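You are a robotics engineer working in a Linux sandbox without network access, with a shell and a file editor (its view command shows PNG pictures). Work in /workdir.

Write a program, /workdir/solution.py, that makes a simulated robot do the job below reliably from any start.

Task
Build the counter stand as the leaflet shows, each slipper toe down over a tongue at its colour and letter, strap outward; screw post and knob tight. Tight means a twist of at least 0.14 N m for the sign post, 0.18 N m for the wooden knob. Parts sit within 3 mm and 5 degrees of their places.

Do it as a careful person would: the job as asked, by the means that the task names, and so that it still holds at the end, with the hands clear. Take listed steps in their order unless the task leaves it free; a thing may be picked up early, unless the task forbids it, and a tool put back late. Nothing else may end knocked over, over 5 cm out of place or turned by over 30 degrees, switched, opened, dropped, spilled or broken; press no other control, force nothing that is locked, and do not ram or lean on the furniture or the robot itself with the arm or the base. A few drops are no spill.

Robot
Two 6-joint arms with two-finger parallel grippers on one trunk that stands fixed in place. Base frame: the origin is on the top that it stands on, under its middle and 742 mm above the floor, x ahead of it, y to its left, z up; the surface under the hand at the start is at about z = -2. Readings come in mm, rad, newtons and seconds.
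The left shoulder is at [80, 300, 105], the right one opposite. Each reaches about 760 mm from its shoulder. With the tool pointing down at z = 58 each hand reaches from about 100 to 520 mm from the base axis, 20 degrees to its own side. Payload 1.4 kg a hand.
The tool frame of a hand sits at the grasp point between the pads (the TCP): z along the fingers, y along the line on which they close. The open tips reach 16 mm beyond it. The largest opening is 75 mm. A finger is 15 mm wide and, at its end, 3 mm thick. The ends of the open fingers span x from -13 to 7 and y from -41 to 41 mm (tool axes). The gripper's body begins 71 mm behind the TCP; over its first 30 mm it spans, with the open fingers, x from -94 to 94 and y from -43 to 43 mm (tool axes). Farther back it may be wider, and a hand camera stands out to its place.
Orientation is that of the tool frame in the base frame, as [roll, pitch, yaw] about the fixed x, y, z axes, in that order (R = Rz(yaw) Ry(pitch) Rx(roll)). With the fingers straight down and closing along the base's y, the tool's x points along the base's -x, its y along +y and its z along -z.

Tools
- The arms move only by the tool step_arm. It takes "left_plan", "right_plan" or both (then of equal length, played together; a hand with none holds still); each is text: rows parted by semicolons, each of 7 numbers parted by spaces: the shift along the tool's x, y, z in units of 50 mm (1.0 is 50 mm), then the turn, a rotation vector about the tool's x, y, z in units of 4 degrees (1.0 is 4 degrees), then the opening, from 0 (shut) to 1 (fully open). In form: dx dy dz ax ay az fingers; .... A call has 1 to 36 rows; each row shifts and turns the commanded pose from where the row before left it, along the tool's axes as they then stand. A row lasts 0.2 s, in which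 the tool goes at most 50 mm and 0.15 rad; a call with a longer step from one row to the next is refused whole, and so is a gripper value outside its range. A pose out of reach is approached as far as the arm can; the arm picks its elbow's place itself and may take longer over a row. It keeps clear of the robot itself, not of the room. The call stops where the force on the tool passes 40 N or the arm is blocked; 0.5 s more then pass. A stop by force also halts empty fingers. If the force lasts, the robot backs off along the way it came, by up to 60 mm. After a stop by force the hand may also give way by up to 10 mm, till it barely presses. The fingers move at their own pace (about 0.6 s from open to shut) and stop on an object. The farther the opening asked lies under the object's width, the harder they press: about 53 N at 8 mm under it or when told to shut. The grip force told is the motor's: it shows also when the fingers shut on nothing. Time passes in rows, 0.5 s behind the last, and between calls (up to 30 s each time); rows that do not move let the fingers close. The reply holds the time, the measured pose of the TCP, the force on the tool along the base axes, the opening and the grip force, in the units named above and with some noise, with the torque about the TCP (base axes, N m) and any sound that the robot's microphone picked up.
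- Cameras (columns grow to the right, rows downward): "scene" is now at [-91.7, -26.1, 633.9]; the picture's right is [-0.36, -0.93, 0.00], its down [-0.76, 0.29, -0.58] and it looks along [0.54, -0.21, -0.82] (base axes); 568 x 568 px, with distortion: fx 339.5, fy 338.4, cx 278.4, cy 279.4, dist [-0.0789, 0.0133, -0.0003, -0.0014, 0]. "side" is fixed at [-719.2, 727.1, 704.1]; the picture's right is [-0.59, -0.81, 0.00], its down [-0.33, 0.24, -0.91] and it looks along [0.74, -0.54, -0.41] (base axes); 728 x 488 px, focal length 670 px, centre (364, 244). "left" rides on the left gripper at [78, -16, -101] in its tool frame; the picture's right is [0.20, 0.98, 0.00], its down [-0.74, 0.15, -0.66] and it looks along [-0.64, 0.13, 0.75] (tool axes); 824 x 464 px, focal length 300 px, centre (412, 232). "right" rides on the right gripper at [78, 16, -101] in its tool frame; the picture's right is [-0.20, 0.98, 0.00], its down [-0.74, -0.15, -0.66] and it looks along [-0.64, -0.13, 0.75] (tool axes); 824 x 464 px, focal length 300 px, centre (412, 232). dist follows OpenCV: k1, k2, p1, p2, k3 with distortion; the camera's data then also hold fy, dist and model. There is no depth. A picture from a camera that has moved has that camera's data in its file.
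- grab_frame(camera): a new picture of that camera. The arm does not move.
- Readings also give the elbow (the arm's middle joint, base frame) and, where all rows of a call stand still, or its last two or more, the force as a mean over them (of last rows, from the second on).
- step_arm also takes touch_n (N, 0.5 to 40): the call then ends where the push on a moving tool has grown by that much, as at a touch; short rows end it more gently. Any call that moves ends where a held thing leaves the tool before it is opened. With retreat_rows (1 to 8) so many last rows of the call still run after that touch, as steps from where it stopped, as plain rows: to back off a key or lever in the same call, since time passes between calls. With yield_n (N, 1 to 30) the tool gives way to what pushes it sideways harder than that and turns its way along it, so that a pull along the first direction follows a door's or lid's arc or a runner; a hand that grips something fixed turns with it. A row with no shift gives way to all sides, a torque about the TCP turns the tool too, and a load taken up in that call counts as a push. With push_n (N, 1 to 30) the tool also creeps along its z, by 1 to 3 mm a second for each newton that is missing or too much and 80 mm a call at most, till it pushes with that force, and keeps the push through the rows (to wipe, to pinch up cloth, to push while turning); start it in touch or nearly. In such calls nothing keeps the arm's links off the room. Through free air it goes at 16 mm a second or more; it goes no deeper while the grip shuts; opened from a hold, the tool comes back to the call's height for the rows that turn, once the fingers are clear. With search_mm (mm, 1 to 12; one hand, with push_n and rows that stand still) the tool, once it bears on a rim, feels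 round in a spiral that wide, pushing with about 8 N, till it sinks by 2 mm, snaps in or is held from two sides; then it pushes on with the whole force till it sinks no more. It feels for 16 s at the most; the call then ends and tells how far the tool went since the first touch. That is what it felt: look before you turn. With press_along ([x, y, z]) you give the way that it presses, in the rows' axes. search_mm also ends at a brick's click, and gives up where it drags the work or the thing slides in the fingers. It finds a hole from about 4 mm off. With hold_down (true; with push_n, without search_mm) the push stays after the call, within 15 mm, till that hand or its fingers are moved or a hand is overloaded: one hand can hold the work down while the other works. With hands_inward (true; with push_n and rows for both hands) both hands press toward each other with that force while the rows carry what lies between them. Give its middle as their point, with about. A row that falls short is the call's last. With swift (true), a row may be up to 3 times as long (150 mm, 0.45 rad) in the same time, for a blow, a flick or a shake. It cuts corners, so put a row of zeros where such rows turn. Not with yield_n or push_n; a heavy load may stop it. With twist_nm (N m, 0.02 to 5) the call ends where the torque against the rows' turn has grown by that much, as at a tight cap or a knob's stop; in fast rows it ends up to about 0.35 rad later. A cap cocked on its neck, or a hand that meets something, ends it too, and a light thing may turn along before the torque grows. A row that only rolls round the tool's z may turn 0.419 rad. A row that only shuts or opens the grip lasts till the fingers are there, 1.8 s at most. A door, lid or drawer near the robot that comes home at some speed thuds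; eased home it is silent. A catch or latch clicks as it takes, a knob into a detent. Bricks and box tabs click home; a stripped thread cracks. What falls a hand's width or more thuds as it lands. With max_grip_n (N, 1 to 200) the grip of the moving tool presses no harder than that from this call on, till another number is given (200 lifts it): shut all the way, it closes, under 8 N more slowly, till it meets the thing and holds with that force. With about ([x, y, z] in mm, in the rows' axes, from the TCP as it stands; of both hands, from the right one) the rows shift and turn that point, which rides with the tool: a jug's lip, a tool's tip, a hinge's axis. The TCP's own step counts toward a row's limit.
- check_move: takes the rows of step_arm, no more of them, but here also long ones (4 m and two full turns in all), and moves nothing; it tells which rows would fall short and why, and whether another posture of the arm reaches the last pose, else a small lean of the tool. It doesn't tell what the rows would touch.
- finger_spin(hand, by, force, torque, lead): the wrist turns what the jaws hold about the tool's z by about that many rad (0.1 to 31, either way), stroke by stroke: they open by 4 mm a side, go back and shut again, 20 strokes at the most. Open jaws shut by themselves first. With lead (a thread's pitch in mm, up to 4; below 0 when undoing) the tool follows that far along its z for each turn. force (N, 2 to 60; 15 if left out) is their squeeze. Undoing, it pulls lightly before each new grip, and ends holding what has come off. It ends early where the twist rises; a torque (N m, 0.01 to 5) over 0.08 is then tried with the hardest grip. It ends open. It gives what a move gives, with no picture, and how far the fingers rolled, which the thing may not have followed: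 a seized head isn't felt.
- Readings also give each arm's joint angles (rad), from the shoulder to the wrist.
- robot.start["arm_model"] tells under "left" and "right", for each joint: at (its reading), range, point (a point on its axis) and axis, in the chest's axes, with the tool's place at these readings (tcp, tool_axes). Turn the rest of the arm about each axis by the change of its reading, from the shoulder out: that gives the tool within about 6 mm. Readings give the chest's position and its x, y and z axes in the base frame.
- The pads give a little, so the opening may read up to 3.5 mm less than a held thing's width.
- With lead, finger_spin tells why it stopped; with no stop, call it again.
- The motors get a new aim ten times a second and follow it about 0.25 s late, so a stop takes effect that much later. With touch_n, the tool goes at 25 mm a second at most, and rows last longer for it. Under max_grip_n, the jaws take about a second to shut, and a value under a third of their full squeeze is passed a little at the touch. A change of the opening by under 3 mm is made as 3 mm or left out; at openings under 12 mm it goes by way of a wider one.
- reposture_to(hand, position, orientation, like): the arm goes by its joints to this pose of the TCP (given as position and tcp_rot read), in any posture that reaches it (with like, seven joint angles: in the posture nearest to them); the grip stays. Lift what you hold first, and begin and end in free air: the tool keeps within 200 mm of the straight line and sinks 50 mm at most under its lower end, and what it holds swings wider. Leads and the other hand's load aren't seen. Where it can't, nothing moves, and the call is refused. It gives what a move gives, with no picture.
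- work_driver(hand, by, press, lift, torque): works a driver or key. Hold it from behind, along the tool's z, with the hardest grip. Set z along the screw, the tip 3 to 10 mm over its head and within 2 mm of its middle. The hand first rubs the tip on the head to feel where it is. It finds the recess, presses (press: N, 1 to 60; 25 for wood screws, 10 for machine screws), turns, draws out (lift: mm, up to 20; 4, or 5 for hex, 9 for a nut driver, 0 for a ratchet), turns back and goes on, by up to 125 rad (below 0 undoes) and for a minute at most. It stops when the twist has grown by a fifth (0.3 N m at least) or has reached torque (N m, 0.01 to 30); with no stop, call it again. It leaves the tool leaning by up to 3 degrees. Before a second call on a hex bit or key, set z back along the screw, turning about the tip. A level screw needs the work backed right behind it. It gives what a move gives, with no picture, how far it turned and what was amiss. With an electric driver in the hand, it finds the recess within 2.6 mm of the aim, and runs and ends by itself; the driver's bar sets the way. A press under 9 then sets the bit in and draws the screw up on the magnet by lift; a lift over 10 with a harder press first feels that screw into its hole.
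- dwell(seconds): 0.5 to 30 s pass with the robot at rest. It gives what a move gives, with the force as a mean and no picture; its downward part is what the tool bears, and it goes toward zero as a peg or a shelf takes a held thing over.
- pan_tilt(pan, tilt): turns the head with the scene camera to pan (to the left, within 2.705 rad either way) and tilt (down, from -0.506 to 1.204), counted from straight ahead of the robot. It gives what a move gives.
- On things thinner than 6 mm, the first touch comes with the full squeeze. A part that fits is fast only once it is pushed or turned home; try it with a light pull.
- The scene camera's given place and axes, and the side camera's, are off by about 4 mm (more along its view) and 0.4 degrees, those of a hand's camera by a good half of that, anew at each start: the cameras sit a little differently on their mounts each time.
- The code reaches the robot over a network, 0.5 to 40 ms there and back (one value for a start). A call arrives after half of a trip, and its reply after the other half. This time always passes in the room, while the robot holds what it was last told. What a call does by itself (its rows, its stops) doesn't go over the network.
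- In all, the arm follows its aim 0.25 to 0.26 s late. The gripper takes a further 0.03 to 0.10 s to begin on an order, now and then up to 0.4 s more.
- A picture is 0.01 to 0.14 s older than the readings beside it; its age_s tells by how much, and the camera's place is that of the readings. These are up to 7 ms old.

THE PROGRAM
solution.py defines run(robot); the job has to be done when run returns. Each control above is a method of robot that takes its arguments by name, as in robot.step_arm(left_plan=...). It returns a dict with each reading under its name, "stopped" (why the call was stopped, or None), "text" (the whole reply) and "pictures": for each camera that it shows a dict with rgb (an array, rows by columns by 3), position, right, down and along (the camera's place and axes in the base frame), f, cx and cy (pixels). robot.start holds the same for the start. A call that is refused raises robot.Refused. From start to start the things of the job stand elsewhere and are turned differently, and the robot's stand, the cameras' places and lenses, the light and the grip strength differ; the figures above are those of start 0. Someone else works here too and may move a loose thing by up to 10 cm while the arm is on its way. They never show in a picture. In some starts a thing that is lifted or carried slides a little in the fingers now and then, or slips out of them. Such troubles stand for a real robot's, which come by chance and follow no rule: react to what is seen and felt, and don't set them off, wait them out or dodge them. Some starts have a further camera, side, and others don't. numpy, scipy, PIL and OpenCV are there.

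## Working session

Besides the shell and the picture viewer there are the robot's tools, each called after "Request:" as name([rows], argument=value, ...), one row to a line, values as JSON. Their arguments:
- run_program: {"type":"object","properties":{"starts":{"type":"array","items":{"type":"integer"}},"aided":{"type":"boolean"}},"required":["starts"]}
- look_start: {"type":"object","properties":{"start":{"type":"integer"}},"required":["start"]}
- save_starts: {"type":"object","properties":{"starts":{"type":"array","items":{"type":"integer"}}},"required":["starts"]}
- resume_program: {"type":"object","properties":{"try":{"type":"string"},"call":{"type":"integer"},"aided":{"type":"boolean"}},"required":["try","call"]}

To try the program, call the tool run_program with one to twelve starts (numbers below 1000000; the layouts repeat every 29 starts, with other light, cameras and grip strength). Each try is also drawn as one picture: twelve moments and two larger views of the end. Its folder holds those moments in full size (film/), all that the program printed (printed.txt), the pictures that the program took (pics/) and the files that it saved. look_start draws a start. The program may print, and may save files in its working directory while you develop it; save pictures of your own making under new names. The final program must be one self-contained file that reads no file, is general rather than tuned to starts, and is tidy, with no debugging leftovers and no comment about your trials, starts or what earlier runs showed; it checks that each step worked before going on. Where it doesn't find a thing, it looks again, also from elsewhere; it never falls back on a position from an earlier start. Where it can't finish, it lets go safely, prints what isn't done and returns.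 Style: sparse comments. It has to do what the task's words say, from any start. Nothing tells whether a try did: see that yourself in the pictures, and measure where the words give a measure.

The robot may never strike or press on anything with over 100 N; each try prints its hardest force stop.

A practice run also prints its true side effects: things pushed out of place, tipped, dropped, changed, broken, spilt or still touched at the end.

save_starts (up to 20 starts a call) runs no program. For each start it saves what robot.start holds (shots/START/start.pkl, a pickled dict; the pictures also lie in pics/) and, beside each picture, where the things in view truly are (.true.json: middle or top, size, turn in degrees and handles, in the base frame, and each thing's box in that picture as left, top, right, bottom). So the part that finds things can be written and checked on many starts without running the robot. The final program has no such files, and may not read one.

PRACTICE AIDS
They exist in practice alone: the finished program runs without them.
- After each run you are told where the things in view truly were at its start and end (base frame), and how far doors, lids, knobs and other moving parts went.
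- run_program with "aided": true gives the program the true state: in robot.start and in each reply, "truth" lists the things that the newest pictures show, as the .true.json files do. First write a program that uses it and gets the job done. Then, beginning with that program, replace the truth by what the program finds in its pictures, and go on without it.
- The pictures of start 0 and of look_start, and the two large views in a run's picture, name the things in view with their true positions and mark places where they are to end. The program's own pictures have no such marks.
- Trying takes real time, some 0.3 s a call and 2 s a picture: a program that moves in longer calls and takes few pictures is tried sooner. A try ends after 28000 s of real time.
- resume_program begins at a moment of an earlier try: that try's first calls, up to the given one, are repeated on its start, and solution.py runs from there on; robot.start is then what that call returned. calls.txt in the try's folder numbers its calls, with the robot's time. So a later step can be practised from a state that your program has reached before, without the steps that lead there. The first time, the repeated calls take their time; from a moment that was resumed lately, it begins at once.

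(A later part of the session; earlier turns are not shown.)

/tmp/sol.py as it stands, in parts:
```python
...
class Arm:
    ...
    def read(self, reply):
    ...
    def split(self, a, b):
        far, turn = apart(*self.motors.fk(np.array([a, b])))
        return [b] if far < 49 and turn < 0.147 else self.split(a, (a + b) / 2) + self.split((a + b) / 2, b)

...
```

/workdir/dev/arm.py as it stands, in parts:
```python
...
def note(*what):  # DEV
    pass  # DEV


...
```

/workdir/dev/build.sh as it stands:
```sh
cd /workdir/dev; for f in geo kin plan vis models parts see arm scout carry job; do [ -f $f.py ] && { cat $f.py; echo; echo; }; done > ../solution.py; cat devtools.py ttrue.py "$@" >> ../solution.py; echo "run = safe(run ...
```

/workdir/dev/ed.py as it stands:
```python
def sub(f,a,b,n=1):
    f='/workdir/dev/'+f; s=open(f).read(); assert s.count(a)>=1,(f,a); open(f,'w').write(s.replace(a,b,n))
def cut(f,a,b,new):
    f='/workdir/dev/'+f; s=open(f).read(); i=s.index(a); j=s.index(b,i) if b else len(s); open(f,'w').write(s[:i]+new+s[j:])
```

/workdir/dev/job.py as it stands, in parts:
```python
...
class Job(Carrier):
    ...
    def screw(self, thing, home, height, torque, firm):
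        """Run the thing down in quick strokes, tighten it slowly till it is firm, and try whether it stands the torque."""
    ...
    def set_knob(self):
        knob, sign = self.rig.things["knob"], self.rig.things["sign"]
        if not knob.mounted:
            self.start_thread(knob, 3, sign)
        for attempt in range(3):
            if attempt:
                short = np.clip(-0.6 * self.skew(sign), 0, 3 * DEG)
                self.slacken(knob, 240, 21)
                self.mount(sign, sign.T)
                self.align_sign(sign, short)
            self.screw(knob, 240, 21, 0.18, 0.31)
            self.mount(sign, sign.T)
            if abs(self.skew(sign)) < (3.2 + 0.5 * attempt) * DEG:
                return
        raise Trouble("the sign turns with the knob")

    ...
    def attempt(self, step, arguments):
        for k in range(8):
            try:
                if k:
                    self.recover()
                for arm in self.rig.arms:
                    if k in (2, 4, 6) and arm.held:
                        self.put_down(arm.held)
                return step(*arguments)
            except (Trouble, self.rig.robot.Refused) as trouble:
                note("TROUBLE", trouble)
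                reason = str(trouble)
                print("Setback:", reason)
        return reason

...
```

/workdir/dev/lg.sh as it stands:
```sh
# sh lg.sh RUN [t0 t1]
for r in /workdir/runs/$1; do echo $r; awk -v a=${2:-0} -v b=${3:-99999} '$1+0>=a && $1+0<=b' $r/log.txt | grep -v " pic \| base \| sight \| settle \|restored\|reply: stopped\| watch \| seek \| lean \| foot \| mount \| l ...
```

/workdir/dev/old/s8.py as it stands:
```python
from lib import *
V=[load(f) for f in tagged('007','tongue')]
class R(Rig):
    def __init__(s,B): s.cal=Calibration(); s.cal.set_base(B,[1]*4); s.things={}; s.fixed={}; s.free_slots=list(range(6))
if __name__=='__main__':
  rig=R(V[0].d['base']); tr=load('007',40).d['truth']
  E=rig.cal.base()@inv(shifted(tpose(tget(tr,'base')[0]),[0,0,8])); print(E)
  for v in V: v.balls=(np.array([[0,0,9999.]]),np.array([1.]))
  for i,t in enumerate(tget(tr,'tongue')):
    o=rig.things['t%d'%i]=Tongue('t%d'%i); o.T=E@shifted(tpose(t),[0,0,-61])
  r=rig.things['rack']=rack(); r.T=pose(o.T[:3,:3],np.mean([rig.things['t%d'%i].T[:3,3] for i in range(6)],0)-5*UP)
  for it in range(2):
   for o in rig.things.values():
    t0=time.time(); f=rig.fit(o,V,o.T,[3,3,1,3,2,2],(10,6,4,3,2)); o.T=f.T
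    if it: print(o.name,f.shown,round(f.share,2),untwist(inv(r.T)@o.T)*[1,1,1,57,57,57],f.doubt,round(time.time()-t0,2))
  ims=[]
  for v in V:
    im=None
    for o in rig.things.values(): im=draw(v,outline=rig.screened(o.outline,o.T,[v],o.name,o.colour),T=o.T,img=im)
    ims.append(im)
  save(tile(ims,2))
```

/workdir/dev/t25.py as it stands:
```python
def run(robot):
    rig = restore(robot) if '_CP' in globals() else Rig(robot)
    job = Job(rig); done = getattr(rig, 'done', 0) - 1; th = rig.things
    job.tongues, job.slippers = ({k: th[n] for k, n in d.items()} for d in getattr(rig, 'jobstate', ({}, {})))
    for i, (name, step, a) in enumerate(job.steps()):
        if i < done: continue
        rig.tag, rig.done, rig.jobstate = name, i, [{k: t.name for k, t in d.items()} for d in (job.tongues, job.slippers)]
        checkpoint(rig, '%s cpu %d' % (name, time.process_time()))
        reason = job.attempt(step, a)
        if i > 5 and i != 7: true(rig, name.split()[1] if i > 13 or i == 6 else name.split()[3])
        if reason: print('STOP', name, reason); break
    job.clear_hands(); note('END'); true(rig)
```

```bash
cd /workdir/dev; sh lg.sh 060_start237 | cut -c1-170 | head -90
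```

```text
/workdir/runs/060_start237
1906.1 CHECKPOINT 959 the knob cpu 2
1906.1 SCREW left [-0.97 0.00 -0.26] -0.97 -132.00 -258.00 -179.25 240.35
1915.6 left stopped in row 3 the torque grew by the amount asked
1915.6 stroke 0.00 0.21 stopped in row 3  0.59 29.40 [0.06 0.01 -0.16] [-5.3 7.4 -4.3]
1921.5 left stopped in row 5 the torque grew by the amount asked
1921.5 stroke 0.16 0.31 stopped in row 5  2.70 29.40 [0.14 -0.05 0.05] [-2.2 4.7 -0.1]
1926.8 left stopped in row 3 the torque grew by the amount asked
1926.8 stroke 0.16 0.31 stopped in row 3  0.30 29.30 [0.11 -0.19 -0.07] [-5.5 7.4 -6.4]
1929.7 DESYNC left [4.4 9.0 -34.5 28.9 -7.1 -10.7] 4.37 0.01
1932.5 left stopped in row 3 the torque grew by the amount asked
1932.5 stroke 0.16 0.23 stopped in row 3  0.02 29.30 [0.05 -0.09 -0.05] [-4.3 4.3 -4.7]
1939.3 MOUNTED knob [-0.47 0.53 0.50 -0.01 0.01 0.00]
1939.3 MOUNTED sign [0.08 -0.10 0.18 0.09 -0.01 -0.14]
1939.3 SCREW left [-0.97 0.00 -0.26] -0.97 -132.00 -258.00 -179.25 240.50
1958.5 MOUNTED sign [-1.7 -1.5 0.9 0.0 0.1 16.2]
1958.5 sign off 10.05 0.00
1967.8 closed 0.00 20 40.30 [3.0 3.7 -2.2] [0.07 0.93 -0.19 -0.02 0.23 0.27]
2009.1 DESYNC right [-5.9 29.7 -37.0 22.7 -8.5 -6.0] 7.65 0.02
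2013.5 MOUNTED sign [0.0 0.7 0.7 -0.1 0.1 61.8]
2013.5 sign off 72.17 0.00
2025.7 closed 19.30 20 58.00 [3.6 1.8 -1.1] [1.4 0.1 0.7 0.0 0.3 0.0]
2035.5 MOUNTED sign [0.2 -0.2 -1.1 0.2 0.0 0.5]
2035.5 sign off 0.83 0.66
2035.5 SCREW left [-0.97 0.00 -0.26] -0.97 -132.00 -258.00 -179.25 240.65
2056.4 left stopped in row 4 the torque grew by the amount asked
2056.4 stroke 0.00 0.21 stopped in row 4  2.58 29.30 [-0.01 -0.01 -0.12] [-3.6 5.1 -2.2]
2063.8 left stopped in row 7 the torque grew by the amount asked
2063.8 stroke 0.16 0.31 stopped in row 7  5.44 28.80 [0.21 0.03 0.08] [-3.0 6.0 -4.0]
2069.8 left stopped in row 4 the torque grew by the amount asked
2069.8 stroke 0.16 0.31 stopped in row 4  0.47 28.80 [0.06 -0.08 -0.12] [-3.7 8.2 -2.3]
2075.0 left stopped in row 3 the torque grew by the amount asked
2075.0 stroke 0.16 0.23 stopped in row 3  -0.08 28.80 [0.06 0.17 0.03] [-0.4 1.5 -0.8]
2080.9 MOUNTED knob [0.23 0.03 0.18 -0.00 0.01 0.03]
2086.5 MOUNTED sign [0.6 0.1 -0.4 0.1 0.3 -7.2]
2086.5 SCREW left [-0.97 0.00 -0.26] -0.97 -132.00 -258.00 -179.25 240.18
2140.5 DESYNC right [-2.7 -1.6 12.0 30.1 -24.5 -50.6] 2.31 0.03
2144.3 MOUNTED sign [-0.1 0.4 0.0 -0.0 -0.3 49.2]
2144.3 sign off 43.14 0.00
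2161.2 closed 19.30 20 58.80 [0.7 -1.0 -1.6] [1.1 -0.2 -1.7 -0.3 0.1 0.0]
2169.3 MOUNTED sign [0.06 -0.33 0.44 0.29 0.02 0.67]
2169.3 sign off -0.39 0.88
2169.3 SCREW left [-0.97 0.00 -0.26] -0.97 -132.00 -258.00 -179.25 240.32
2190.0 left stopped in row 3 the torque grew by the amount asked
2190.0 stroke 0.00 0.21 stopped in row 3  2.49 29.40 [-0.07 -0.03 -0.16] [-3.0 4.9 -2.4]
2196.4 left stopped in row 5 the torque grew by the amount asked
2196.4 stroke 0.16 0.31 stopped in row 5  3.43 29.30 [0.27 -0.01 0.11] [-0.7 2.6 0.7]
2201.0 left stopped in row 3 the torque grew by the amount asked
2201.0 stroke 0.16 0.31 stopped in row 3  0.13 29.50 [0.02 -0.15 -0.07] [-3.9 6.4 -5.3]
2206.8 left stopped in row 3 the torque grew by the amount asked
2206.8 stroke 0.16 0.23 stopped in row 3  0.44 29.70 [0.06 -0.09 -0.04] [-5.6 5.8 -3.4]
2213.2 MOUNTED knob [0.38 0.18 0.77 -0.00 0.01 -0.02]
2213.2 MOUNTED sign [-0.2 0.8 0.2 -0.2 -0.3 -5.6]
2213.2 CHECKPOINT 1145 setting the slippers straight cpu 20
2247.2 DESYNC right [-9.7 -26.6 37.8 -1.6 5.2 5.8] 6.30 0.02
2255.4 ROCK 0 left 0 [0.38 -0.80 -0.45] [7.0 -2.0 16.0] -1.20
2272.2   led [-0.7 -0.3 -11.1] 
2274.5   left 
2280.3 RETAKE left 0.00 18.40 -10.02
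2280.3 MOUNTED purple slipper 1 [-1.3 -0.8 -1.2 -0.3 0.0 0.1]
2288.0 closed 13.40 18.40 7.50 [1.8 -0.7 -1.5] [-3.0 1.1 1.6 -0.1 -0.5 0.0]
2296.4 MOUNTED purple slipper 1 [-0.4 0.4 1.8 -0.8 -0.6 0.3]
2300.5 RETAKE left 0.00 54.00 -9.33
2300.5 MOUNTED teal slipper 2 [0.15 0.29 -0.15 -0.64 -0.02 0.13]
2308.5 closed 51.20 54.00 9.80 [0.7 0.9 -2.7] [0.48 0.56 -0.36 -0.05 0.01 -0.04]
2316.3 MOUNTED teal slipper 2 [1.0 0.4 2.5 -2.3 -0.2 0.1]
2352.2 CHECKPOINT 1226 a last look at the sign cpu 35
2357.0 MOUNTED sign [-0.24 -0.32 -0.61 0.22 0.03 -0.09]
2357.0 SIGN AT END -4.04
2366.8 END
```

```bash
cd /workdir/dev; cp bak059/job.py job.py; cat > e.py <<'EOF'
from ed import *
sub('job.py', '''            self.screw(knob, 240, 21, 0.18, 0.31)
''', '''            self.screw(knob, 240, 21, 0.18, 0.23 if attempt else 0.31)
''')
sub('job.py', '''                note("TROUBLE", trouble)
                reason = str(trouble)
''', '''                note("TROUBLE", trouble)
                reason = str(trouble)
                print("Setback:", reason)
''')
EOF
python3 e.py; sh build.sh cp.py t25.py
```

```text
(no output)
```

Request:
resume_program(try="059_start237", call=959)

```text
start 237: the program ran to its end; ended at 2142 s after 153 calls; force stops 0; side effects: none; picture: runs/061_start237/film.png
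truly, at the start (base frame, mm): stand base middle [519.0, 129.0, 11.0], turned -4.0 degrees; small orange right-foot slipper middle [320.0, -96.0, 15.0], turned -31.0 degrees; small orange left-foot slipper middle [503.0, 521.0, 15.0], turned 179.0 degrees; small purple right-foot slipper middle [265.0, 555.0, 15.0], turned -100.0 degrees; small purple left-foot slipper middle [517.0, -215.0, 15.0], turned -145.0 degrees; small teal right-foot slipper middle [93.0, -139.0, 15.0], turned 95.0 degrees; small teal left-foot slipper middle [408.0, 570.0, 15.0], turned -10.0 degrees; wooden tongue middle [195.0, 422.0, 58.0], turned -107.0 degrees; wooden tongue middle [228.0, 412.0, 58.0], turned -107.0 degrees; wooden tongue middle [266.0, 400.0, 58.0], turned -107.0 degrees; wooden tongue middle [310.0, 386.0, 58.0], turned -107.0 degrees; wooden tongue middle [348.0, 374.0, 58.0], turned -107.0 degrees; wooden tongue middle [381.0, 364.0, 58.0], turned -107.0 degrees; stand sign middle [284.0, 48.0, 16.0], turned 166.0 degrees; sign post middle [496.0, -67.0, 131.0], turned -87.0 degrees; wooden knob middle [128.0, 112.0, 5.0], turned 62.0 degrees
truly, at the end (base frame, mm): stand base middle [519.0, 129.0, 11.0], turned -4.0 degrees; small orange right-foot slipper middle [464.0, 52.0, 97.0], turned 146.0 degrees; small orange left-foot slipper middle [560.0, 44.0, 97.0], turned -154.0 degrees; small purple right-foot slipper middle [614.0, 124.0, 97.0], turned -95.0 degrees; small purple left-foot slipper middle [576.0, 205.0, 99.0], turned -34.0 degrees; small teal right-foot slipper middle [478.0, 214.0, 97.0], turned 25.0 degrees; small teal left-foot slipper middle [425.0, 139.0, 98.0], turned 86.0 degrees; wooden tongue middle [556.0, 53.0, 59.0], turned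 -154.0 degrees; wooden tongue middle [435.0, 135.0, 59.0], turned -94.0 degrees; wooden tongue middle [472.0, 59.0, 59.0], turned 146.0 degrees; stand sign middle [520.0, 130.0, 234.0], turned -8.0 degrees; sign post middle [519.0, 129.0, 145.0], turned -1.0 degrees; wooden knob middle [519.0, 129.0, 273.0], turned 16.0 degrees; blue towel middle [153.0, -638.0, 18.0], its own corners [[87.0, -565.0, -4.0], [167.0, -612.0, -3.0], [282.0, -664.0, -6.0], [138.0, -569.0, 0.0]], 22% lying open; tongue rack middle [287.0, 392.0, 2.0], turned -107.0 degrees
```

```bash
cd /workdir/dev; sh lg.sh 061_start237 | cut -c1-170 | head -60
```

```text
/workdir/runs/061_start237
1906.1 CHECKPOINT 959 the knob cpu 1
1906.1 SCREW left [-0.97 0.00 -0.26] -0.97 -132.00 -258.00 -179.25 240.35
1915.6 left stopped in row 3 the torque grew by the amount asked
1915.6 stroke 0.00 0.21 stopped in row 3  1.23 29.40 [-0.04 -0.04 -0.25] [-4.3 6.4 -0.8]
1922.5 left stopped in row 6 the torque grew by the amount asked
1922.5 stroke 0.16 0.31 stopped in row 6  3.20 29.30 [0.10 -0.21 0.00] [-1.9 4.6 -2.0]
1927.3 left stopped in row 3 the torque grew by the amount asked
1927.3 stroke 0.16 0.31 stopped in row 3  0.30 29.40 [0.13 -0.09 -0.05] [-3.3 5.8 -3.5]
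1931.9 left stopped in row 3 the torque grew by the amount asked
1931.9 stroke 0.16 0.23 stopped in row 3  0.45 29.50 [0.23 0.13 0.11] [-2.9 3.3 -2.2]
1938.3 MOUNTED knob [-0.27 0.17 0.20 -0.01 0.01 -0.05]
1938.3 MOUNTED sign [0.02 -0.01 -0.14 0.07 -0.01 -0.18]
1938.3 sign off -6.15 0.00
1947.3 closed 19.30 20 58.20 [1.8 0.5 -1.8] [1.8 -0.5 0.0 0.1 0.3 0.1]
1952.8 MOUNTED sign [-0.16 0.43 -0.02 -0.53 -0.07 0.86]
1952.8 sign off 0.36 0.00
1952.8 SCREW left [-0.97 0.00 -0.26] -0.97 -132.00 -258.00 -179.25 240.20
1963.3 left stopped in row 3 the torque grew by the amount asked
1963.3 stroke 0.00 0.21 stopped in row 3  2.19 29.40 [-0.01 -0.06 -0.18] [-4.6 5.9 0.0]
1966.8 DESYNC left [4.5 15.7 -44.3 38.0 -3.0 -18.8] 6.14 0.01
1970.3 left stopped in row 3 the torque grew by the amount asked
1970.3 stroke 0.16 0.23 stopped in row 3  -0.02 29.30 [0.03 -0.10 -0.09] [-5.0 8.2 -1.2]
1976.6 left stopped in row 5 the torque grew by the amount asked
1976.6 stroke 0.16 0.23 stopped in row 5  2.89 29.30 [0.19 0.03 0.05] [-2.3 3.6 -0.9]
1981.4 left stopped in row 3 the torque grew by the amount asked
1981.4 stroke 0.16 0.23 stopped in row 3  0.05 29.40 [0.11 -0.06 -0.06] [-5.7 8.4 -6.4]
1987.7 MOUNTED knob [-0.00 0.08 0.21 -0.01 0.01 0.00]
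1987.7 MOUNTED sign [0.1 -0.5 -0.0 0.6 0.1 -6.1]
1987.7 CHECKPOINT 1023 setting the slippers straight cpu 3
2020.1 DESYNC right [-51.3 -10.1 -15.6 8.7 33.3 -6.1] 5.93 0.03
2032.0 ROCK 0 left 0 [0.37 -0.81 -0.46] [0.0 2.0 15.4] 0.13
2051.3   led [-0.6 0.1 -5.9] 
2053.6   left 
2060.3 RETAKE left 0.00 18.40 -9.79
2060.3 MOUNTED purple slipper 1 [-2.1 -0.6 -1.3 0.1 0.2 0.7]
2068.5 closed 12.70 18.40 9.40 [0.5 -1.1 -3.2] [-3.7 0.8 0.7 -0.1 -0.4 0.1]
2076.2 MOUNTED purple slipper 1 [0.6 1.4 -0.7 0.9 0.1 1.9]
2080.8 RETAKE left 0.00 54.00 -9.36
2080.8 MOUNTED teal slipper 2 [0.48 0.64 -0.58 0.18 -0.84 -0.06]
2088.3 closed 53.10 54.00 8.50 [-0.2 1.5 -1.4] [0.7 0.8 2.6 -0.3 -0.1 0.1]
2096.1 MOUNTED teal slipper 2 [0.8 -0.0 2.6 -2.4 -0.7 0.5]
2131.8 CHECKPOINT 1105 a last look at the sign cpu 17
2136.3 MOUNTED sign [-0.03 0.18 -0.68 0.13 0.09 -0.07]
2136.3 SIGN AT END -3.64
2142.2 END
```

```bash
cd /workdir/dev; sh lg.sh 059_start237 | cut -c1-170 | sed -n '/CHECKPOINT.*the post/,/CHECKPOINT.*the knob/p' | tail -50; cat s8.py; cd ..; python3 dev/s8.py '05[469]*'
```

```text
1035.5 CHECKPOINT 588 the post cpu 85
1037.2 TAKE post left grasp 123 [0.0 0.0 174.0] [0.61 -0.61 -0.50] 25 cost 1.39 0.00 26.00
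1056.4 closed 23.80 25 57.70 [1.0 1.4 -1.1] [1.3 -1.2 1.6 0.4 0.1 0.0]
1070.7 SLID post [0.33 -0.47 0.87 0.31 -0.01 0.41] 0.68 0.68
1078.0 feel 1 4
1089.2 seat 0 [-3.2 -0.8 -5.9] [7.0 -5.2 4.5]
1089.2 seated? [-3.0 0.1 -4.4]
1091.7 swung
1093.6 thread -30.00 0.05 0.87 [-1.7 3.0 -9.0]
1099.9 SCREW left [-0.71 0.00 -0.71] -0.71 -138.00 -252.00 -209.25 5.50
1118.8 stroke 0.00 0.17 None 114.12 23.70 [-0.10 -0.11 0.05] [-7.0 -0.2 -0.1]
1132.3 stroke 0.32 0.17 None 113.93 23.40 [-0.14 -0.07 0.06] [-6.3 0.2 -2.9]
1145.8 stroke 0.63 0.17 None 113.71 23.50 [0.09 0.10 0.08] [-13.4 -0.5 -3.4]
1159.4 stroke 0.95 0.17 None 113.98 23.70 [-0.20 -0.27 0.05] [-4.2 0.2 -2.0]
1171.8 stroke 1.27 0.17 None 113.48 23.50 [0.02 0.06 0.14] [-11.6 0.4 -5.0]
1186.7 stroke 1.58 0.17 None 113.67 23.70 [-0.16 0.04 0.05] [-6.6 0.0 -4.2]
1200.0 stroke 1.90 0.17 None 113.40 23.80 [-0.02 0.11 0.11] [-12.1 0.3 -7.2]
1214.1 stroke 2.21 0.17 None 113.69 23.80 [0.05 0.06 0.12] [-13.2 -0.6 -5.8]
1220.2 DESYNC left [1.6 -39.3 52.6 -30.7 -4.7 2.8] 4.36 0.01
1227.7 stroke 2.53 0.17 None 114.29 23.50 [-0.44 -0.26 0.05] [-6.9 0.6 -0.5]
1242.6 stroke 2.85 0.17 None 113.44 23.70 [0.04 0.13 0.05] [-7.3 -0.8 -0.6]
1257.1 stroke 3.16 0.17 None 114.19 23.70 [-0.12 -0.16 0.05] [-6.9 0.5 -3.2]
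1271.8 stroke 3.48 0.17 None 114.27 23.50 [-0.37 -0.46 0.14] [-14.0 0.9 -4.5]
1282.8 left stopped in row 8 the torque grew by the amount asked
1282.8 stroke 3.79 0.17 stopped in row 8  40.82 23.40 [0.10 0.07 -0.09] [-4.7 2.0 -4.0]
1292.8 left stopped in row 13 the torque grew by the amount asked
1292.8 stroke 3.95 0.35 stopped in row 13 14.65 23.20 [0.09 0.03 -0.02] [-4.2 3.3 -2.3]
1296.1 DESYNC left [4.6 -4.2 -23.6 8.7 -1.2 2.6] 4.37 0.01
1299.6 left stopped in row 4 the torque grew by the amount asked
1299.6 stroke 3.95 0.35 stopped in row 4  0.52 23.00 [0.06 -0.07 -0.16] [-3.0 2.6 -0.1]
1304.7 left stopped in row 4 the torque grew by the amount asked
1304.7 stroke 3.95 0.19 stopped in row 4  1.59 23.20 [0.07 -0.22 -0.11] [-6.3 7.2 -6.3]
1311.6 MOUNTED post [0.8 -0.4 1.4 -0.0 0.0 0.2]
1311.6 CHECKPOINT 697 the sign cpu 94
1313.0 TAKE sign right grasp 428 [40.0 0.0 34.0] [-0.34 0.00 -0.94] 20 cost 5.12 0.00 16.00
1329.1 DESYNC right [-17.0 -3.4 -40.0 31.1 -11.3 11.4] 5.69 0.01
1336.1 closed 19.30 20 57.80 [0.5 1.6 0.1] [0.3 1.9 1.1 -0.3 0.0 -0.0]
1337.8 PASS sign to left 22 [-40.0 0.0 34.0] [0.94 0.00 -0.34] 20 4.10 5.65
1361.6 closed 19.30 20 57.70 [-0.3 -0.5 -2.1] [0.99 -0.12 -0.04 0.15 0.62 0.12]
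1384.0 feel 1 4
1395.5 seat 0 [-1.2 0.4 -8.8] [4.3 -1.3 1.8]
1395.5 seated? [-1.2 0.1 -9.6]
1395.5 sign down [-1.2 0.1 49.4] [4.3 -1.3 1.8]
1398.8 sign down [0.6 -0.6 26.1] [-2.6 0.1 -1.8]
1401.7 sign down [-0.8 0.1 3.0] [-3.5 1.1 -4.0]
1404.6 sign down [0.8 -0.5 -1.8] [-3.6 1.4 -2.6]
1408.7 MOUNTED sign [0.33 -0.00 0.82 -0.46 0.05 0.22]
1408.7 sign off -0.78 0.00
1408.7 CHECKPOINT 749 the knob cpu 103
import glob,re,sys
for r in sorted(sum([glob.glob('/workdir/runs/'+p) for p in sys.argv[1:]],[])):
    L=open(r+'/log.txt').read().split('\n'); out=[]; n=0; d=None; sq=0
    for l in L:
        w=l.split()
        if len(w)<3: continue
        if w[1]=='closed' and float(w[4])>30: sq=float(w[4])
        if w[1]=='SCREW': n+=1; out.append('|z%s'%w[5].strip(']'))
        if w[1]=='stroke' and float(w[3])>.25 and n<=3:
            m=re.search(r'(None|row \d+)\s+(\S+)',l); out.append(('N' if m[1]=='None' else '')+'%.0f'%float(m[2]))
        if w[1]=='MOUNTED' and w[2]=='knob': d='x'
        if w[1]=='MOUNTED' and w[2]=='sign' and d=='x': d=w[-1].strip(']'); break
    if d: print(r[-12:],'grip %.0f'%sq,'shift %5s'%d,' '.join(out))
054_start205 grip 58 shift  -1.3 |z-0.71 9 0 |z-0.26 1 8
054_start206 grip 51 shift  0.80 |z-0.71 13 1 |z-0.26 3 1
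054_start207 grip 55 shift   0.2 |z-0.71 11 0 |z-0.26 2 1
054_start208 grip 58 shift  0.40 |z-0.71 13 1 |z-0.26 5 1
054_start209 grip 51 shift  0.27 |z-0.71 N29 N29 12 1 |z-0.26 8 10
054_start211 grip 54 shift -0.07 |z-0.71 10 1 |z-0.26 1 1
054_start212 grip 52 shift  -4.0 |z-0.71 N29 11 |z-0.26 9 0
054_start213 grip 52 shift -0.33 |z-0.71 12 4 |z-0.26 4 1
054_start215 grip 56 shift -0.61 |z-0.71 6 1 |z-0.26 2 0
054_start216 grip 56 shift  0.28 |z-0.71 12 0 |z-0.26 1 2
054_start217 grip 56 shift  -3.3 |z-0.71 14 1 |z-0.26 2 0
056_start218 grip 53 shift  -1.1 |z-0.71 10 6 |z-0.26 2 1
056_start219 grip 59 shift  0.91 |z-0.71 9 0 |z-0.26 4 0
056_start221 grip 51 shift  0.16 |z-0.71 9 1 |z-0.26 4 1
056_start222 grip 56 shift  0.55 |z-0.71 14 2 |z-0.26 4 0
056_start223 grip 51 shift -0.32 |z-0.71 N30 N30 16 1 |z-0.26 2 -0
056_start224 grip 50 shift -0.82 |z-0.71 N29 N28 11 2 |z-0.26 2 4
056_start226 grip 51 shift -0.84 |z-0.71 14 8 |z-0.26 4 0
056_start227 grip 56 shift -0.55 |z-0.71 11 1 |z-0.26 2 0
056_start228 grip 54 shift -0.29 |z-0.71 15 1 |z-0.26 4 1
056_start229 grip 50 shift  -0.4 |z-0.71 12 4 |z-0.26 7 0
059_start231 grip 51 shift  0.76 |z-0.71 27 1 |z-0.26 2 1
059_start232 grip 53 shift -0.07 |z-0.71 17 2 |z-0.26 2 0
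059_start233 grip 51 shift  0.02 |z-0.71 23 4 |z-0.26 6 1
059_start237 grip 58 shift  -3.3 |z-0.71 15 1 |z-0.26 2 0
059_start239 grip 54 shift -0.38 |z-0.71 14 4 |z-0.26 2 0
059_start242 grip 52 shift -0.73 |z-0.71 12 1 |z-0.26 4 0
059_start243 grip 54 shift  -1.1 |z-0.71 14 -0 |z-0.26 3 1
059_start249 grip 53 shift  0.59 |z-0.71 12 0 |z-0.26 2 2
059_start252 grip 52 shift   0.0 |z-0.71 N29 N29 12 6 |z-0.26 3 -0
059_start254 grip 56 shift  -0.2 |z-0.71 17 1 |z-0.26 2 0
```

```bash
cd /workdir; for r in runs/04[456]_* runs/05[469]_*; do n=$(sed -n '/CHECKPOINT.*the knob/,$p' $r/log.txt 2>/dev/null | grep -c "sign off"); if [ "$n" -gt 0 ]; then echo $r; sed -n '/CHECKPOINT.*the knob/,$p' $r/log.txt | grep -E "sign off|MOUNTED sign|SIGN AT"; fi; done; echo; for r in runs/05[469]_*; do echo $r $(sed -n '/CHECKPOINT.*the sign/,/CHECKPOINT.*the knob/p' $r/log.txt | grep "sign off" | awk '{print $4}') "| end" $(grep "SIGN AT" $r/log.txt | awk '{print $5}'); done
```

```text
runs/044_start132
1674.2 MOUNTED sign [-0.0 -2.0 1.6 0.0 -1.2 -5.4]
1674.2 sign off -5.17 0.00
1696.5 MOUNTED sign [0.24 0.02 -0.17 -0.19 0.05 -0.33]
1696.5 sign off 0.31 1.02
1737.8 MOUNTED sign [-0.0 -0.9 -0.0 0.0 -0.2 -4.7]
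runs/046_start191
1902.3 MOUNTED sign [0.04 0.12 -0.27 0.02 -0.03 0.85]
1902.3 sign off 5.34 0.00
1923.5 MOUNTED sign [-0.06 -0.31 0.29 0.02 -0.13 0.40]
1923.5 sign off 1.80 1.84
1937.5 MOUNTED sign [-0.00 0.05 0.39 -0.01 0.21 0.21]
1937.5 sign off -0.80 1.06
1976.5 MOUNTED sign [0.15 0.23 -0.53 -0.10 0.00 -0.08]
runs/054_start212
1688.6 MOUNTED sign [0.4 -0.5 -0.4 -0.1 0.0 -4.0]
1688.6 sign off -6.08 0.00
1701.7 MOUNTED sign [0.01 -0.22 -0.16 0.08 -0.02 0.07]
1701.7 sign off -0.86 0.90
1744.0 MOUNTED sign [1.3 0.5 -0.1 -0.0 -0.2 -5.4]
1744.0 sign off -6.16 0.00
1760.5 MOUNTED sign [0.04 -0.31 -0.38 -0.00 -0.00 -0.12]
1760.5 sign off -0.39 0.49
1800.6 MOUNTED sign [1.1 0.4 0.2 0.1 -0.1 -5.7]
1924.1 MOUNTED sign [0.32 -0.03 0.26 0.12 -0.08 0.11]
1924.1 SIGN AT END -3.69
runs/054_start217
1971.7 MOUNTED sign [0.8 0.7 0.4 -0.2 0.1 -3.3]
1971.7 sign off -5.26 0.00
1996.2 MOUNTED sign [0.2 0.1 0.3 0.1 0.1 1.4]
1996.2 sign off 0.41 0.00
2039.9 MOUNTED sign [0.3 0.2 -0.3 -0.1 -0.0 -6.3]
2113.1 MOUNTED sign [0.00 0.00 0.13 -0.00 0.02 -0.39]
2113.1 SIGN AT END -4.38
runs/059_start237
1856.7 MOUNTED sign [0.2 0.4 0.0 -0.1 -0.0 -3.3]
1856.7 sign off -6.02 0.00
1871.6 MOUNTED sign [-0.10 0.47 0.07 -0.24 -0.07 -0.12]
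1871.6 sign off -0.32 0.27
1905.8 MOUNTED sign [0.1 -0.3 -0.1 0.2 0.1 -5.6]
2018.5 MOUNTED sign [-0.15 0.14 -0.28 0.11 0.03 -0.02]
2018.5 SIGN AT END -3.72

runs/054_start203 | end
runs/054_start205 -60.85 -30.23 -14.77 -5.48 -4.75 -4.37 -3.96 -3.89 -0.80 | end -1.81
runs/054_start206 -60.86 -29.80 -0.03 | end 1.14
runs/054_start207 -61.11 -0.54 | end 0.73
runs/054_start208 -0.88 | end 0.25
runs/054_start209 -31.03 -0.77 | end 0.40
runs/054_start211 59.40 2.18 -2.97 -0.46 | end 0.52
runs/054_start212 -0.91 | end -3.69
runs/054_start213 -10.82 0.22 | end 0.67
runs/054_start215 -90.78 -44.59 -21.92 -9.37 -9.86 -9.76 -9.77 -9.42 -0.11 | end 1.27
runs/054_start216 88.89 43.64 22.04 10.95 10.44 10.16 10.12 10.02 0.42 | end 0.87
runs/054_start217 -1.00 | end -4.38
runs/056_start218 -0.91 | end -0.50
runs/056_start219 -60.94 -30.84 -15.11 -1.73 | end 0.82
runs/056_start220 | end
runs/056_start221 88.94 44.66 25.69 -1.78 | end -0.22
runs/056_start222 59.21 1.15 | end 3.02
runs/056_start223 31.02 -0.48 | end 0.78
runs/056_start224 -1.15 | end -0.79
runs/056_start225 | end
runs/056_start226 -0.86 | end -0.07
runs/056_start227 -90.80 0.18 | end 1.38
runs/056_start228 -0.88 | end 0.96
runs/056_start229 -61.11 -0.27 | end -0.47
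runs/059_start231 -1.48 | end -1.25
runs/059_start232 -90.92 -44.29 -23.35 0.66 | end 1.87
runs/059_start233 0.68 | end 1.77
runs/059_start237 -0.78 | end -3.72
runs/059_start239 10.08 0.48 | end 0.71
runs/059_start242 -3.19 -0.01 | end 1.03
runs/059_start243 -59.83 -29.17 -0.42 | end -1.52
runs/059_start249 56.98 29.78 15.93 -1.63 | end -0.25
runs/059_start252 28.57 0.00 | end 1.12
runs/059_start254 57.86 0.09 | end 0.92
```

```bash
cd /workdir; grep -nE "^ *(9[0-4][0-9])\b" runs/059_start237/calls.txt | cut -c1-110 | sed -n 15,50p; cat > solution.py <<'EOF'
def run(robot):
    r = robot.grab_frame(camera="scene")
    for t in r.get("truth", []) if isinstance(r.get("truth"), list) else [r.get("truth")]:
        s = str(t)
        if 'sign' in s or 'knob' in s or 'base' in s: print(s[:260])
EOF
```

```text
914:914 1849.2 s step_arm
915:915 1850.3 s step_arm
916:916 1851.8 s step_arm
917:917 1854.3 s step_arm
918:918 1856.7 s step_arm
919:919 1856.7 s grab_frame
920:920 1856.7 s grab_frame
921:921 1856.9 s grab_frame
922:922 1856.9 s grab_frame
923:923 1857.5 s check_move
924:924 1860.4 s step_arm
925:925 1860.4 s grab_frame
926:926 1863.0 s step_arm
927:927 1864.5 s step_arm
928:928 1865.6 s step_arm
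929:929 1867.3 s step_arm
930:930 1869.3 s step_arm
931:931 1871.6 s step_arm
932:932 1871.6 s grab_frame
933:933 1871.6 s grab_frame
934:934 1872.0 s check_move
935:935 1874.9 s step_arm
936:936 1874.9 s grab_frame
937:937 1877.5 s step_arm
938:938 1880.0 s step_arm
939:939 1881.1 s step_arm
940:940 1882.2 s step_arm
941:941 1884.2 s step_arm
942:942 1885.3 s step_arm
943:943 1886.6 s step_arm
944:944 1889.5 s step_arm
945:945 1891.0 s step_arm
946:946 1892.1 s step_arm
947:947 1893.7 s step_arm
948:948 1894.9 s step_arm
949:949 1896.0 s step_arm
```

Request:
resume_program(try="059_start237", call=749, aided=true)

```text
start 237: the program ran to its end; ended at 1409 s after 1 calls; force stops 0; side effects: none; picture: runs/062_start237/film.png
truly, at the start (base frame, mm): stand base middle [519.0, 129.0, 11.0], turned -4.0 degrees; small orange right-foot slipper middle [320.0, -96.0, 15.0], turned -31.0 degrees; small orange left-foot slipper middle [503.0, 521.0, 15.0], turned 179.0 degrees; small purple right-foot slipper middle [265.0, 555.0, 15.0], turned -100.0 degrees; small purple left-foot slipper middle [517.0, -215.0, 15.0], turned -145.0 degrees; small teal right-foot slipper middle [93.0, -139.0, 15.0], turned 95.0 degrees; small teal left-foot slipper middle [408.0, 570.0, 15.0], turned -10.0 degrees; wooden tongue middle [195.0, 422.0, 58.0], turned -107.0 degrees; wooden tongue middle [228.0, 412.0, 58.0], turned -107.0 degrees; wooden tongue middle [266.0, 400.0, 58.0], turned -107.0 degrees; wooden tongue middle [310.0, 386.0, 58.0], turned -107.0 degrees; wooden tongue middle [348.0, 374.0, 58.0], turned -107.0 degrees; wooden tongue middle [381.0, 364.0, 58.0], turned -107.0 degrees; stand sign middle [284.0, 48.0, 16.0],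 turned 166.0 degrees; sign post middle [496.0, -67.0, 131.0], turned -87.0 degrees; wooden knob middle [128.0, 112.0, 5.0], turned 62.0 degrees
truly, at the end (base frame, mm): stand base middle [519.0, 129.0, 11.0], turned -4.0 degrees; small orange right-foot slipper middle [465.0, 51.0, 98.0], turned 146.0 degrees; small orange left-foot slipper middle [561.0, 44.0, 98.0], turned -154.0 degrees; small purple right-foot slipper middle [614.0, 126.0, 98.0], turned -94.0 degrees; small purple left-foot slipper middle [582.0, 201.0, 97.0], turned -35.0 degrees; small teal right-foot slipper middle [478.0, 215.0, 98.0], turned 26.0 degrees; small teal left-foot slipper middle [426.0, 148.0, 97.0], turned 85.0 degrees; wooden tongue middle [556.0, 53.0, 59.0], turned -154.0 degrees; wooden tongue middle [482.0, 205.0, 59.0], turned -154.0 degrees; wooden tongue middle [604.0, 123.0, 59.0], turned -94.0 degrees; wooden tongue middle [569.0, 198.0, 59.0], turned 146.0 degrees; wooden tongue middle [435.0, 138.0, 59.0], turned -94.0 degrees; wooden tongue middle [472.0, 59.0, 59.0], turned 146.0 degrees; stand sign middle [520.0, 129.0, 235.0], turned -4.0 degrees; sign post middle [519.0, 129.0, 145.0], turned -1.0 degrees; wooden knob middle [128.0, 112.0, 5.0], turned 62.0 degrees
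{'name': 'stand base', 'centre': [519.0, 129.0, 11.0], 'size': [250.0, 250.0, 40.0], 'yaw': -4.0, 'tilt': 0, 'foot_top_z': [-9.0, 31.0]}
{'name': 'stand sign', 'centre': [520.0, 129.0, 235.0], 'size': [120.0, 20.0, 50.0], 'yaw': -4.0, 'tilt': 0, 'foot_top_z': [210.0, 260.0]}
{'name': 'sign post', 'centre': [519.0, 129.0, 145.0], 'size': [25.0, 25.0, 251.0], 'yaw': -1.0, 'tilt': 0, 'foot_top_z': [20.0, 271.0]}
{'name': 'wooden knob', 'centre': [128.0, 112.0, 5.0], 'size': [32.0, 32.0, 28.0], 'yaw': 62.0, 'tilt': 0, 'foot_top_z': [-9.0, 19.0]}
```

```bash
cd /workdir; awk '$2>1820 && $2<1845' runs/059_start237/calls.txt;  awk '$2>1555 && $2<1580' runs/059_start237/calls.txt; grep -h "^truly, at the end" -r runs/059*/*.txt | head -1 | cut -c1-100; ls runs/059_start237
```

```text
899 1822.0 s step_arm
900 1823.5 s step_arm
901 1828.0 s step_arm
902 1829.2 s step_arm
903 1832.8 s step_arm
904 1833.9 s step_arm
905 1836.2 s step_arm
906 1837.5 s step_arm
907 1839.8 s step_arm
908 1841.7 s step_arm
909 1842.8 s step_arm
910 1844.4 s step_arm
820 1557.9 s step_arm
821 1559.8 s step_arm
822 1560.5 s reposture_to
823 1562.5 s step_arm
824 1566.6 s step_arm
825 1568.9 s step_arm
826 1569.1 s check_move
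827 1571.2 s step_arm
828 1571.2 s grab_frame
829 1573.8 s step_arm
830 1576.3 s step_arm
831 1577.4 s step_arm
calls.txt
cp0.pkl
cp1024.pkl
cp132.pkl
cp166.pkl
cp203.pkl
cp234.pkl
cp267.pkl
cp296.pkl
cp352.pkl
cp400.pkl
cp453.pkl
cp504.pkl
cp537.pkl
cp588.pkl
cp697.pkl
cp749.pkl
cp959.pkl
cp98.pkl
film
film.png
log.txt
pics
printed.txt
sends.pkl
solution.py
views
```

Request:
resume_program(try="059_start237", call=902, aided=true)

```text
start 237: the program ran to its end; ended at 1829 s after 1 calls; force stops 0; side effects: stand knob is still touched; picture: runs/063_start237/film.png
truly, at the start (base frame, mm): stand base middle [519.0, 129.0, 11.0], turned -4.0 degrees; small orange right-foot slipper middle [320.0, -96.0, 15.0], turned -31.0 degrees; small orange left-foot slipper middle [503.0, 521.0, 15.0], turned 179.0 degrees; small purple right-foot slipper middle [265.0, 555.0, 15.0], turned -100.0 degrees; small purple left-foot slipper middle [517.0, -215.0, 15.0], turned -145.0 degrees; small teal right-foot slipper middle [93.0, -139.0, 15.0], turned 95.0 degrees; small teal left-foot slipper middle [408.0, 570.0, 15.0], turned -10.0 degrees; wooden tongue middle [195.0, 422.0, 58.0], turned -107.0 degrees; wooden tongue middle [228.0, 412.0, 58.0], turned -107.0 degrees; wooden tongue middle [266.0, 400.0, 58.0], turned -107.0 degrees; wooden tongue middle [310.0, 386.0, 58.0], turned -107.0 degrees; wooden tongue middle [348.0, 374.0, 58.0], turned -107.0 degrees; wooden tongue middle [381.0, 364.0, 58.0], turned -107.0 degrees; stand sign middle [284.0, 48.0, 16.0], turned 166.0 degrees; sign post middle [496.0, -67.0, 131.0], turned -87.0 degrees; wooden knob middle [128.0, 112.0, 5.0], turned 62.0 degrees
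truly, at the end (base frame, mm): stand base middle [519.0, 129.0, 11.0], turned -4.0 degrees; small orange right-foot slipper middle [465.0, 52.0, 97.0], turned 146.0 degrees; small orange left-foot slipper middle [560.0, 44.0, 97.0], turned -154.0 degrees; small purple right-foot slipper middle [614.0, 129.0, 97.0], turned -92.0 degrees; small purple left-foot slipper middle [582.0, 201.0, 96.0], turned -35.0 degrees; small teal right-foot slipper middle [478.0, 214.0, 98.0], turned 25.0 degrees; small teal left-foot slipper middle [426.0, 147.0, 96.0], turned 85.0 degrees; wooden tongue middle [556.0, 53.0, 59.0], turned -154.0 degrees; wooden tongue middle [604.0, 124.0, 59.0], turned -94.0 degrees; wooden tongue middle [435.0, 137.0, 59.0], turned -94.0 degrees; wooden tongue middle [472.0, 59.0, 59.0], turned 146.0 degrees; stand sign middle [520.0, 129.0, 235.0], turned -8.0 degrees; sign post middle [519.0, 129.0, 145.0], turned -1.0 degrees; wooden knob middle [519.0, 129.0, 274.0], turned 73.0 degrees; peg block middle [496.0, -67.0, 4.0], turned -87.0 degrees; tongue rack middle [287.0, 392.0, 2.0], turned -107.0 degrees
{'name': 'stand base', 'centre': [519.0, 129.0, 11.0], 'size': [250.0, 250.0, 40.0], 'yaw': -4.0, 'tilt': 0, 'foot_top_z': [-9.0, 31.0]}
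{'name': 'stand sign', 'centre': [520.0, 129.0, 235.0], 'size': [120.0, 20.0, 50.0], 'yaw': -8.0, 'tilt': 0, 'foot_top_z': [209.0, 260.0]}
{'name': 'sign post', 'centre': [519.0, 129.0, 145.0], 'size': [25.0, 25.0, 251.0], 'yaw': -1.0, 'tilt': 0, 'foot_top_z': [20.0, 271.0]}
{'name': 'wooden knob', 'centre': [519.0, 129.0, 274.0], 'size': [32.0, 32.0, 28.0], 'yaw': 73.0, 'tilt': 0, 'foot_top_z': [260.0, 288.0]}
```

```bash
cd /workdir; cat > dev/s9.py <<'EOF'
import glob,re,sys
for r in sorted(sum([glob.glob('/workdir/runs/'+p) for p in sys.argv[1:]],[])):
    s=open(r+'/log.txt').read()
    if 'the knob cpu' not in s: continue
    L=s[s.index('the knob cpu'):].split('\n'); tot=0; sw=[]; st=None; n=0; seats=0
    for l in L:
        w=l.split()
        if len(w)<3: continue
        if w[1]=='thread': sw.append(w[2])
        if w[1]=='seat': seats+=1
        if w[1]=='SCREW': st=w[-1]; arm=w[2]
        if w[1]=='stroke':
            m=re.search(r'(None|row \d+)\s+(\S+)',l); tot+=float(m[2]); n+=1
            if m[1]!='None': break
            last=float(m[2])
    if st: print(r[-12:],arm,'seats',seats,sw,'start',st,'strokes',n,'of %.0f'%last,'turns %.2f'%(tot/360),'total %.2f'%((tot-float(sw[-1]))/360))
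EOF
python3 dev/s9.py '05[469]*'; sed -n 272,305p dev/job.py
```

```text
054_start205 right seats 2 ['-78.00'] start 247.50 strokes 18 of 120 turns 5.83 total 6.05
054_start206 right seats 1 ['-54.00'] start 247.50 strokes 19 of 114 turns 5.87 total 6.02
054_start207 right seats 1 ['-78.00'] start 247.50 strokes 18 of 120 turns 5.80 total 6.02
054_start208 left seats 1 ['-72.00'] start 247.50 strokes 17 of 126 turns 5.80 total 6.00
054_start209 left seats 1 ['-48.00'] start 247.50 strokes 18 of 120 turns 5.86 total 5.99
054_start211 left seats 1 ['-78.00'] start 247.50 strokes 18 of 121 turns 5.80 total 6.02
054_start212 left seats 1 ['-60.00'] start 247.50 strokes 18 of 120 turns 5.85 total 6.01
054_start213 right seats 1 ['-42.00'] start 247.50 strokes 18 of 120 turns 5.90 total 6.01
054_start215 right seats 1 ['-78.00'] start 247.50 strokes 18 of 120 turns 5.84 total 6.05
054_start216 left seats 1 ['-72.00'] start 247.50 strokes 19 of 115 turns 5.82 total 6.02
054_start217 right seats 1 ['-78.00'] start 247.50 strokes 18 of 120 turns 5.83 total 6.05
056_start218 left seats 3 ['-114.00'] start 247.50 strokes 18 of 119 turns 5.68 total 6.00
056_start219 right seats 1 ['-84.00'] start 247.50 strokes 18 of 120 turns 5.77 total 6.00
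056_start221 left seats 1 ['-84.00'] start 247.50 strokes 19 of 115 turns 5.77 total 6.00
056_start222 left seats 1 ['-42.00'] start 247.50 strokes 18 of 120 turns 5.89 total 6.01
056_start223 left seats 1 ['-42.00'] start 247.50 strokes 23 of 96 turns 5.91 total 6.03
056_start224 left seats 1 ['-72.00'] start 247.50 strokes 18 of 120 turns 5.83 total 6.03
056_start226 left seats 1 ['-84.00'] start 247.50 strokes 19 of 114 turns 5.80 total 6.03
056_start227 left seats 1 ['-84.00'] start 247.50 strokes 18 of 120 turns 5.79 total 6.02
056_start228 left seats 1 ['-54.00'] start 247.50 strokes 18 of 121 turns 5.86 total 6.01
056_start229 right seats 1 ['-78.00'] start 247.50 strokes 19 of 114 turns 5.80 total 6.02
059_start231 left seats 2 ['-84.00'] start 247.50 strokes 18 of 121 turns 5.77 total 6.00
059_start232 right seats 1 ['-78.00'] start 247.50 strokes 17 of 126 turns 5.79 total 6.01
059_start233 left seats 1 ['-60.00'] start 247.50 strokes 18 of 120 turns 5.84 total 6.01
059_start237 left seats 1 ['-108.00'] start 247.50 strokes 17 of 126 turns 5.72 total 6.02
059_start239 right seats 1 ['-114.00'] start 247.50 strokes 18 of 120 turns 5.71 total 6.02
059_start242 right seats 1 ['-42.00'] start 247.50 strokes 18 of 120 turns 5.89 total 6.01
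059_start243 right seats 2 ['-84.00'] start 247.50 strokes 19 of 114 turns 5.80 total 6.03
059_start249 left seats 1 ['-48.00'] start 247.50 strokes 19 of 115 turns 5.87 total 6.01
059_start252 left seats 1 ['-54.00'] start 247.50 strokes 23 of 96 turns 5.86 total 6.01
059_start254 right seats 1 ['-54.00'] start 247.50 strokes 18 of 120 turns 5.87 total 6.02
            print("The slipper at %s %s still leans." % PLACES[k])

    def regrasp(self, thing, stages, grasps, widths, costs):
        """Bring up the hand best suited to lead a mounted thing through the stages; gives it, its grasp and its ways."""
        prices = np.array([[price(arm, thing, T @ grasps, widths, 0) for T in stages] for arm in self.rig.arms])
        total = prices[:, :, 0].sum(1) + costs
        for _ in range(4):
            k, g = np.unravel_index(total.argmin(), total.shape)
            if np.isinf(total[k, g]):
                break
            arm, ways = self.rig.arms[k], prices[k, :, 1, g]
            self.set_jaws(arm, opening(widths[g]))
            with suppress(Blocked):
                self.approach(arm, stages[0] @ grasps[g], ways[0])
                return arm, g, ways
            total[k] += 3 * (np.abs(grasps - grasps[g]).max((1, 2)) < 0.4)
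            for arm in self.rig.arms:
                self.get_clear(arm)
        return None

    def seat(self, thing, goal, top, depth, target=None):
        """Tip the hole in the thing's underside onto the pin that ends top above the goal, then set the thing upright."""
        stages = ((1.5, 3, 8, 0, 0), (1.5, -1, 8, 0, 0), (1.5, -2, 8, 0, 0.5), (0, -2, 8, 1.3, 0.5), (0, -3, 0, 0.6, 1),
                  (0, -6, 0, 0, 0.5))

        def way(side, size):
            aside = 0.75 * np.sqrt(max(attempt - 1, 0)) * polar(2.4 * attempt)
            if not target:
                # The foot of a long part is least sure along the way that it can swing between the pads.
                along = unit(cross(thing.hand.T[:3, 1], UP))
                aside, size = aside + 1.4 * (aside @ along) * along, 0.35 * size
            tip, D = shifted(goal.T, top * UP + aside), rz(side * DEG)
            return [(tip @ pose(D @ ry(tilt * size * DEG) @ D.T, D @ [x * size, 0, z]),
                     tip[:3, :3] @ D @ [-pull * size, 0, -push]) for x, z, tilt, pull, push in stages]
```

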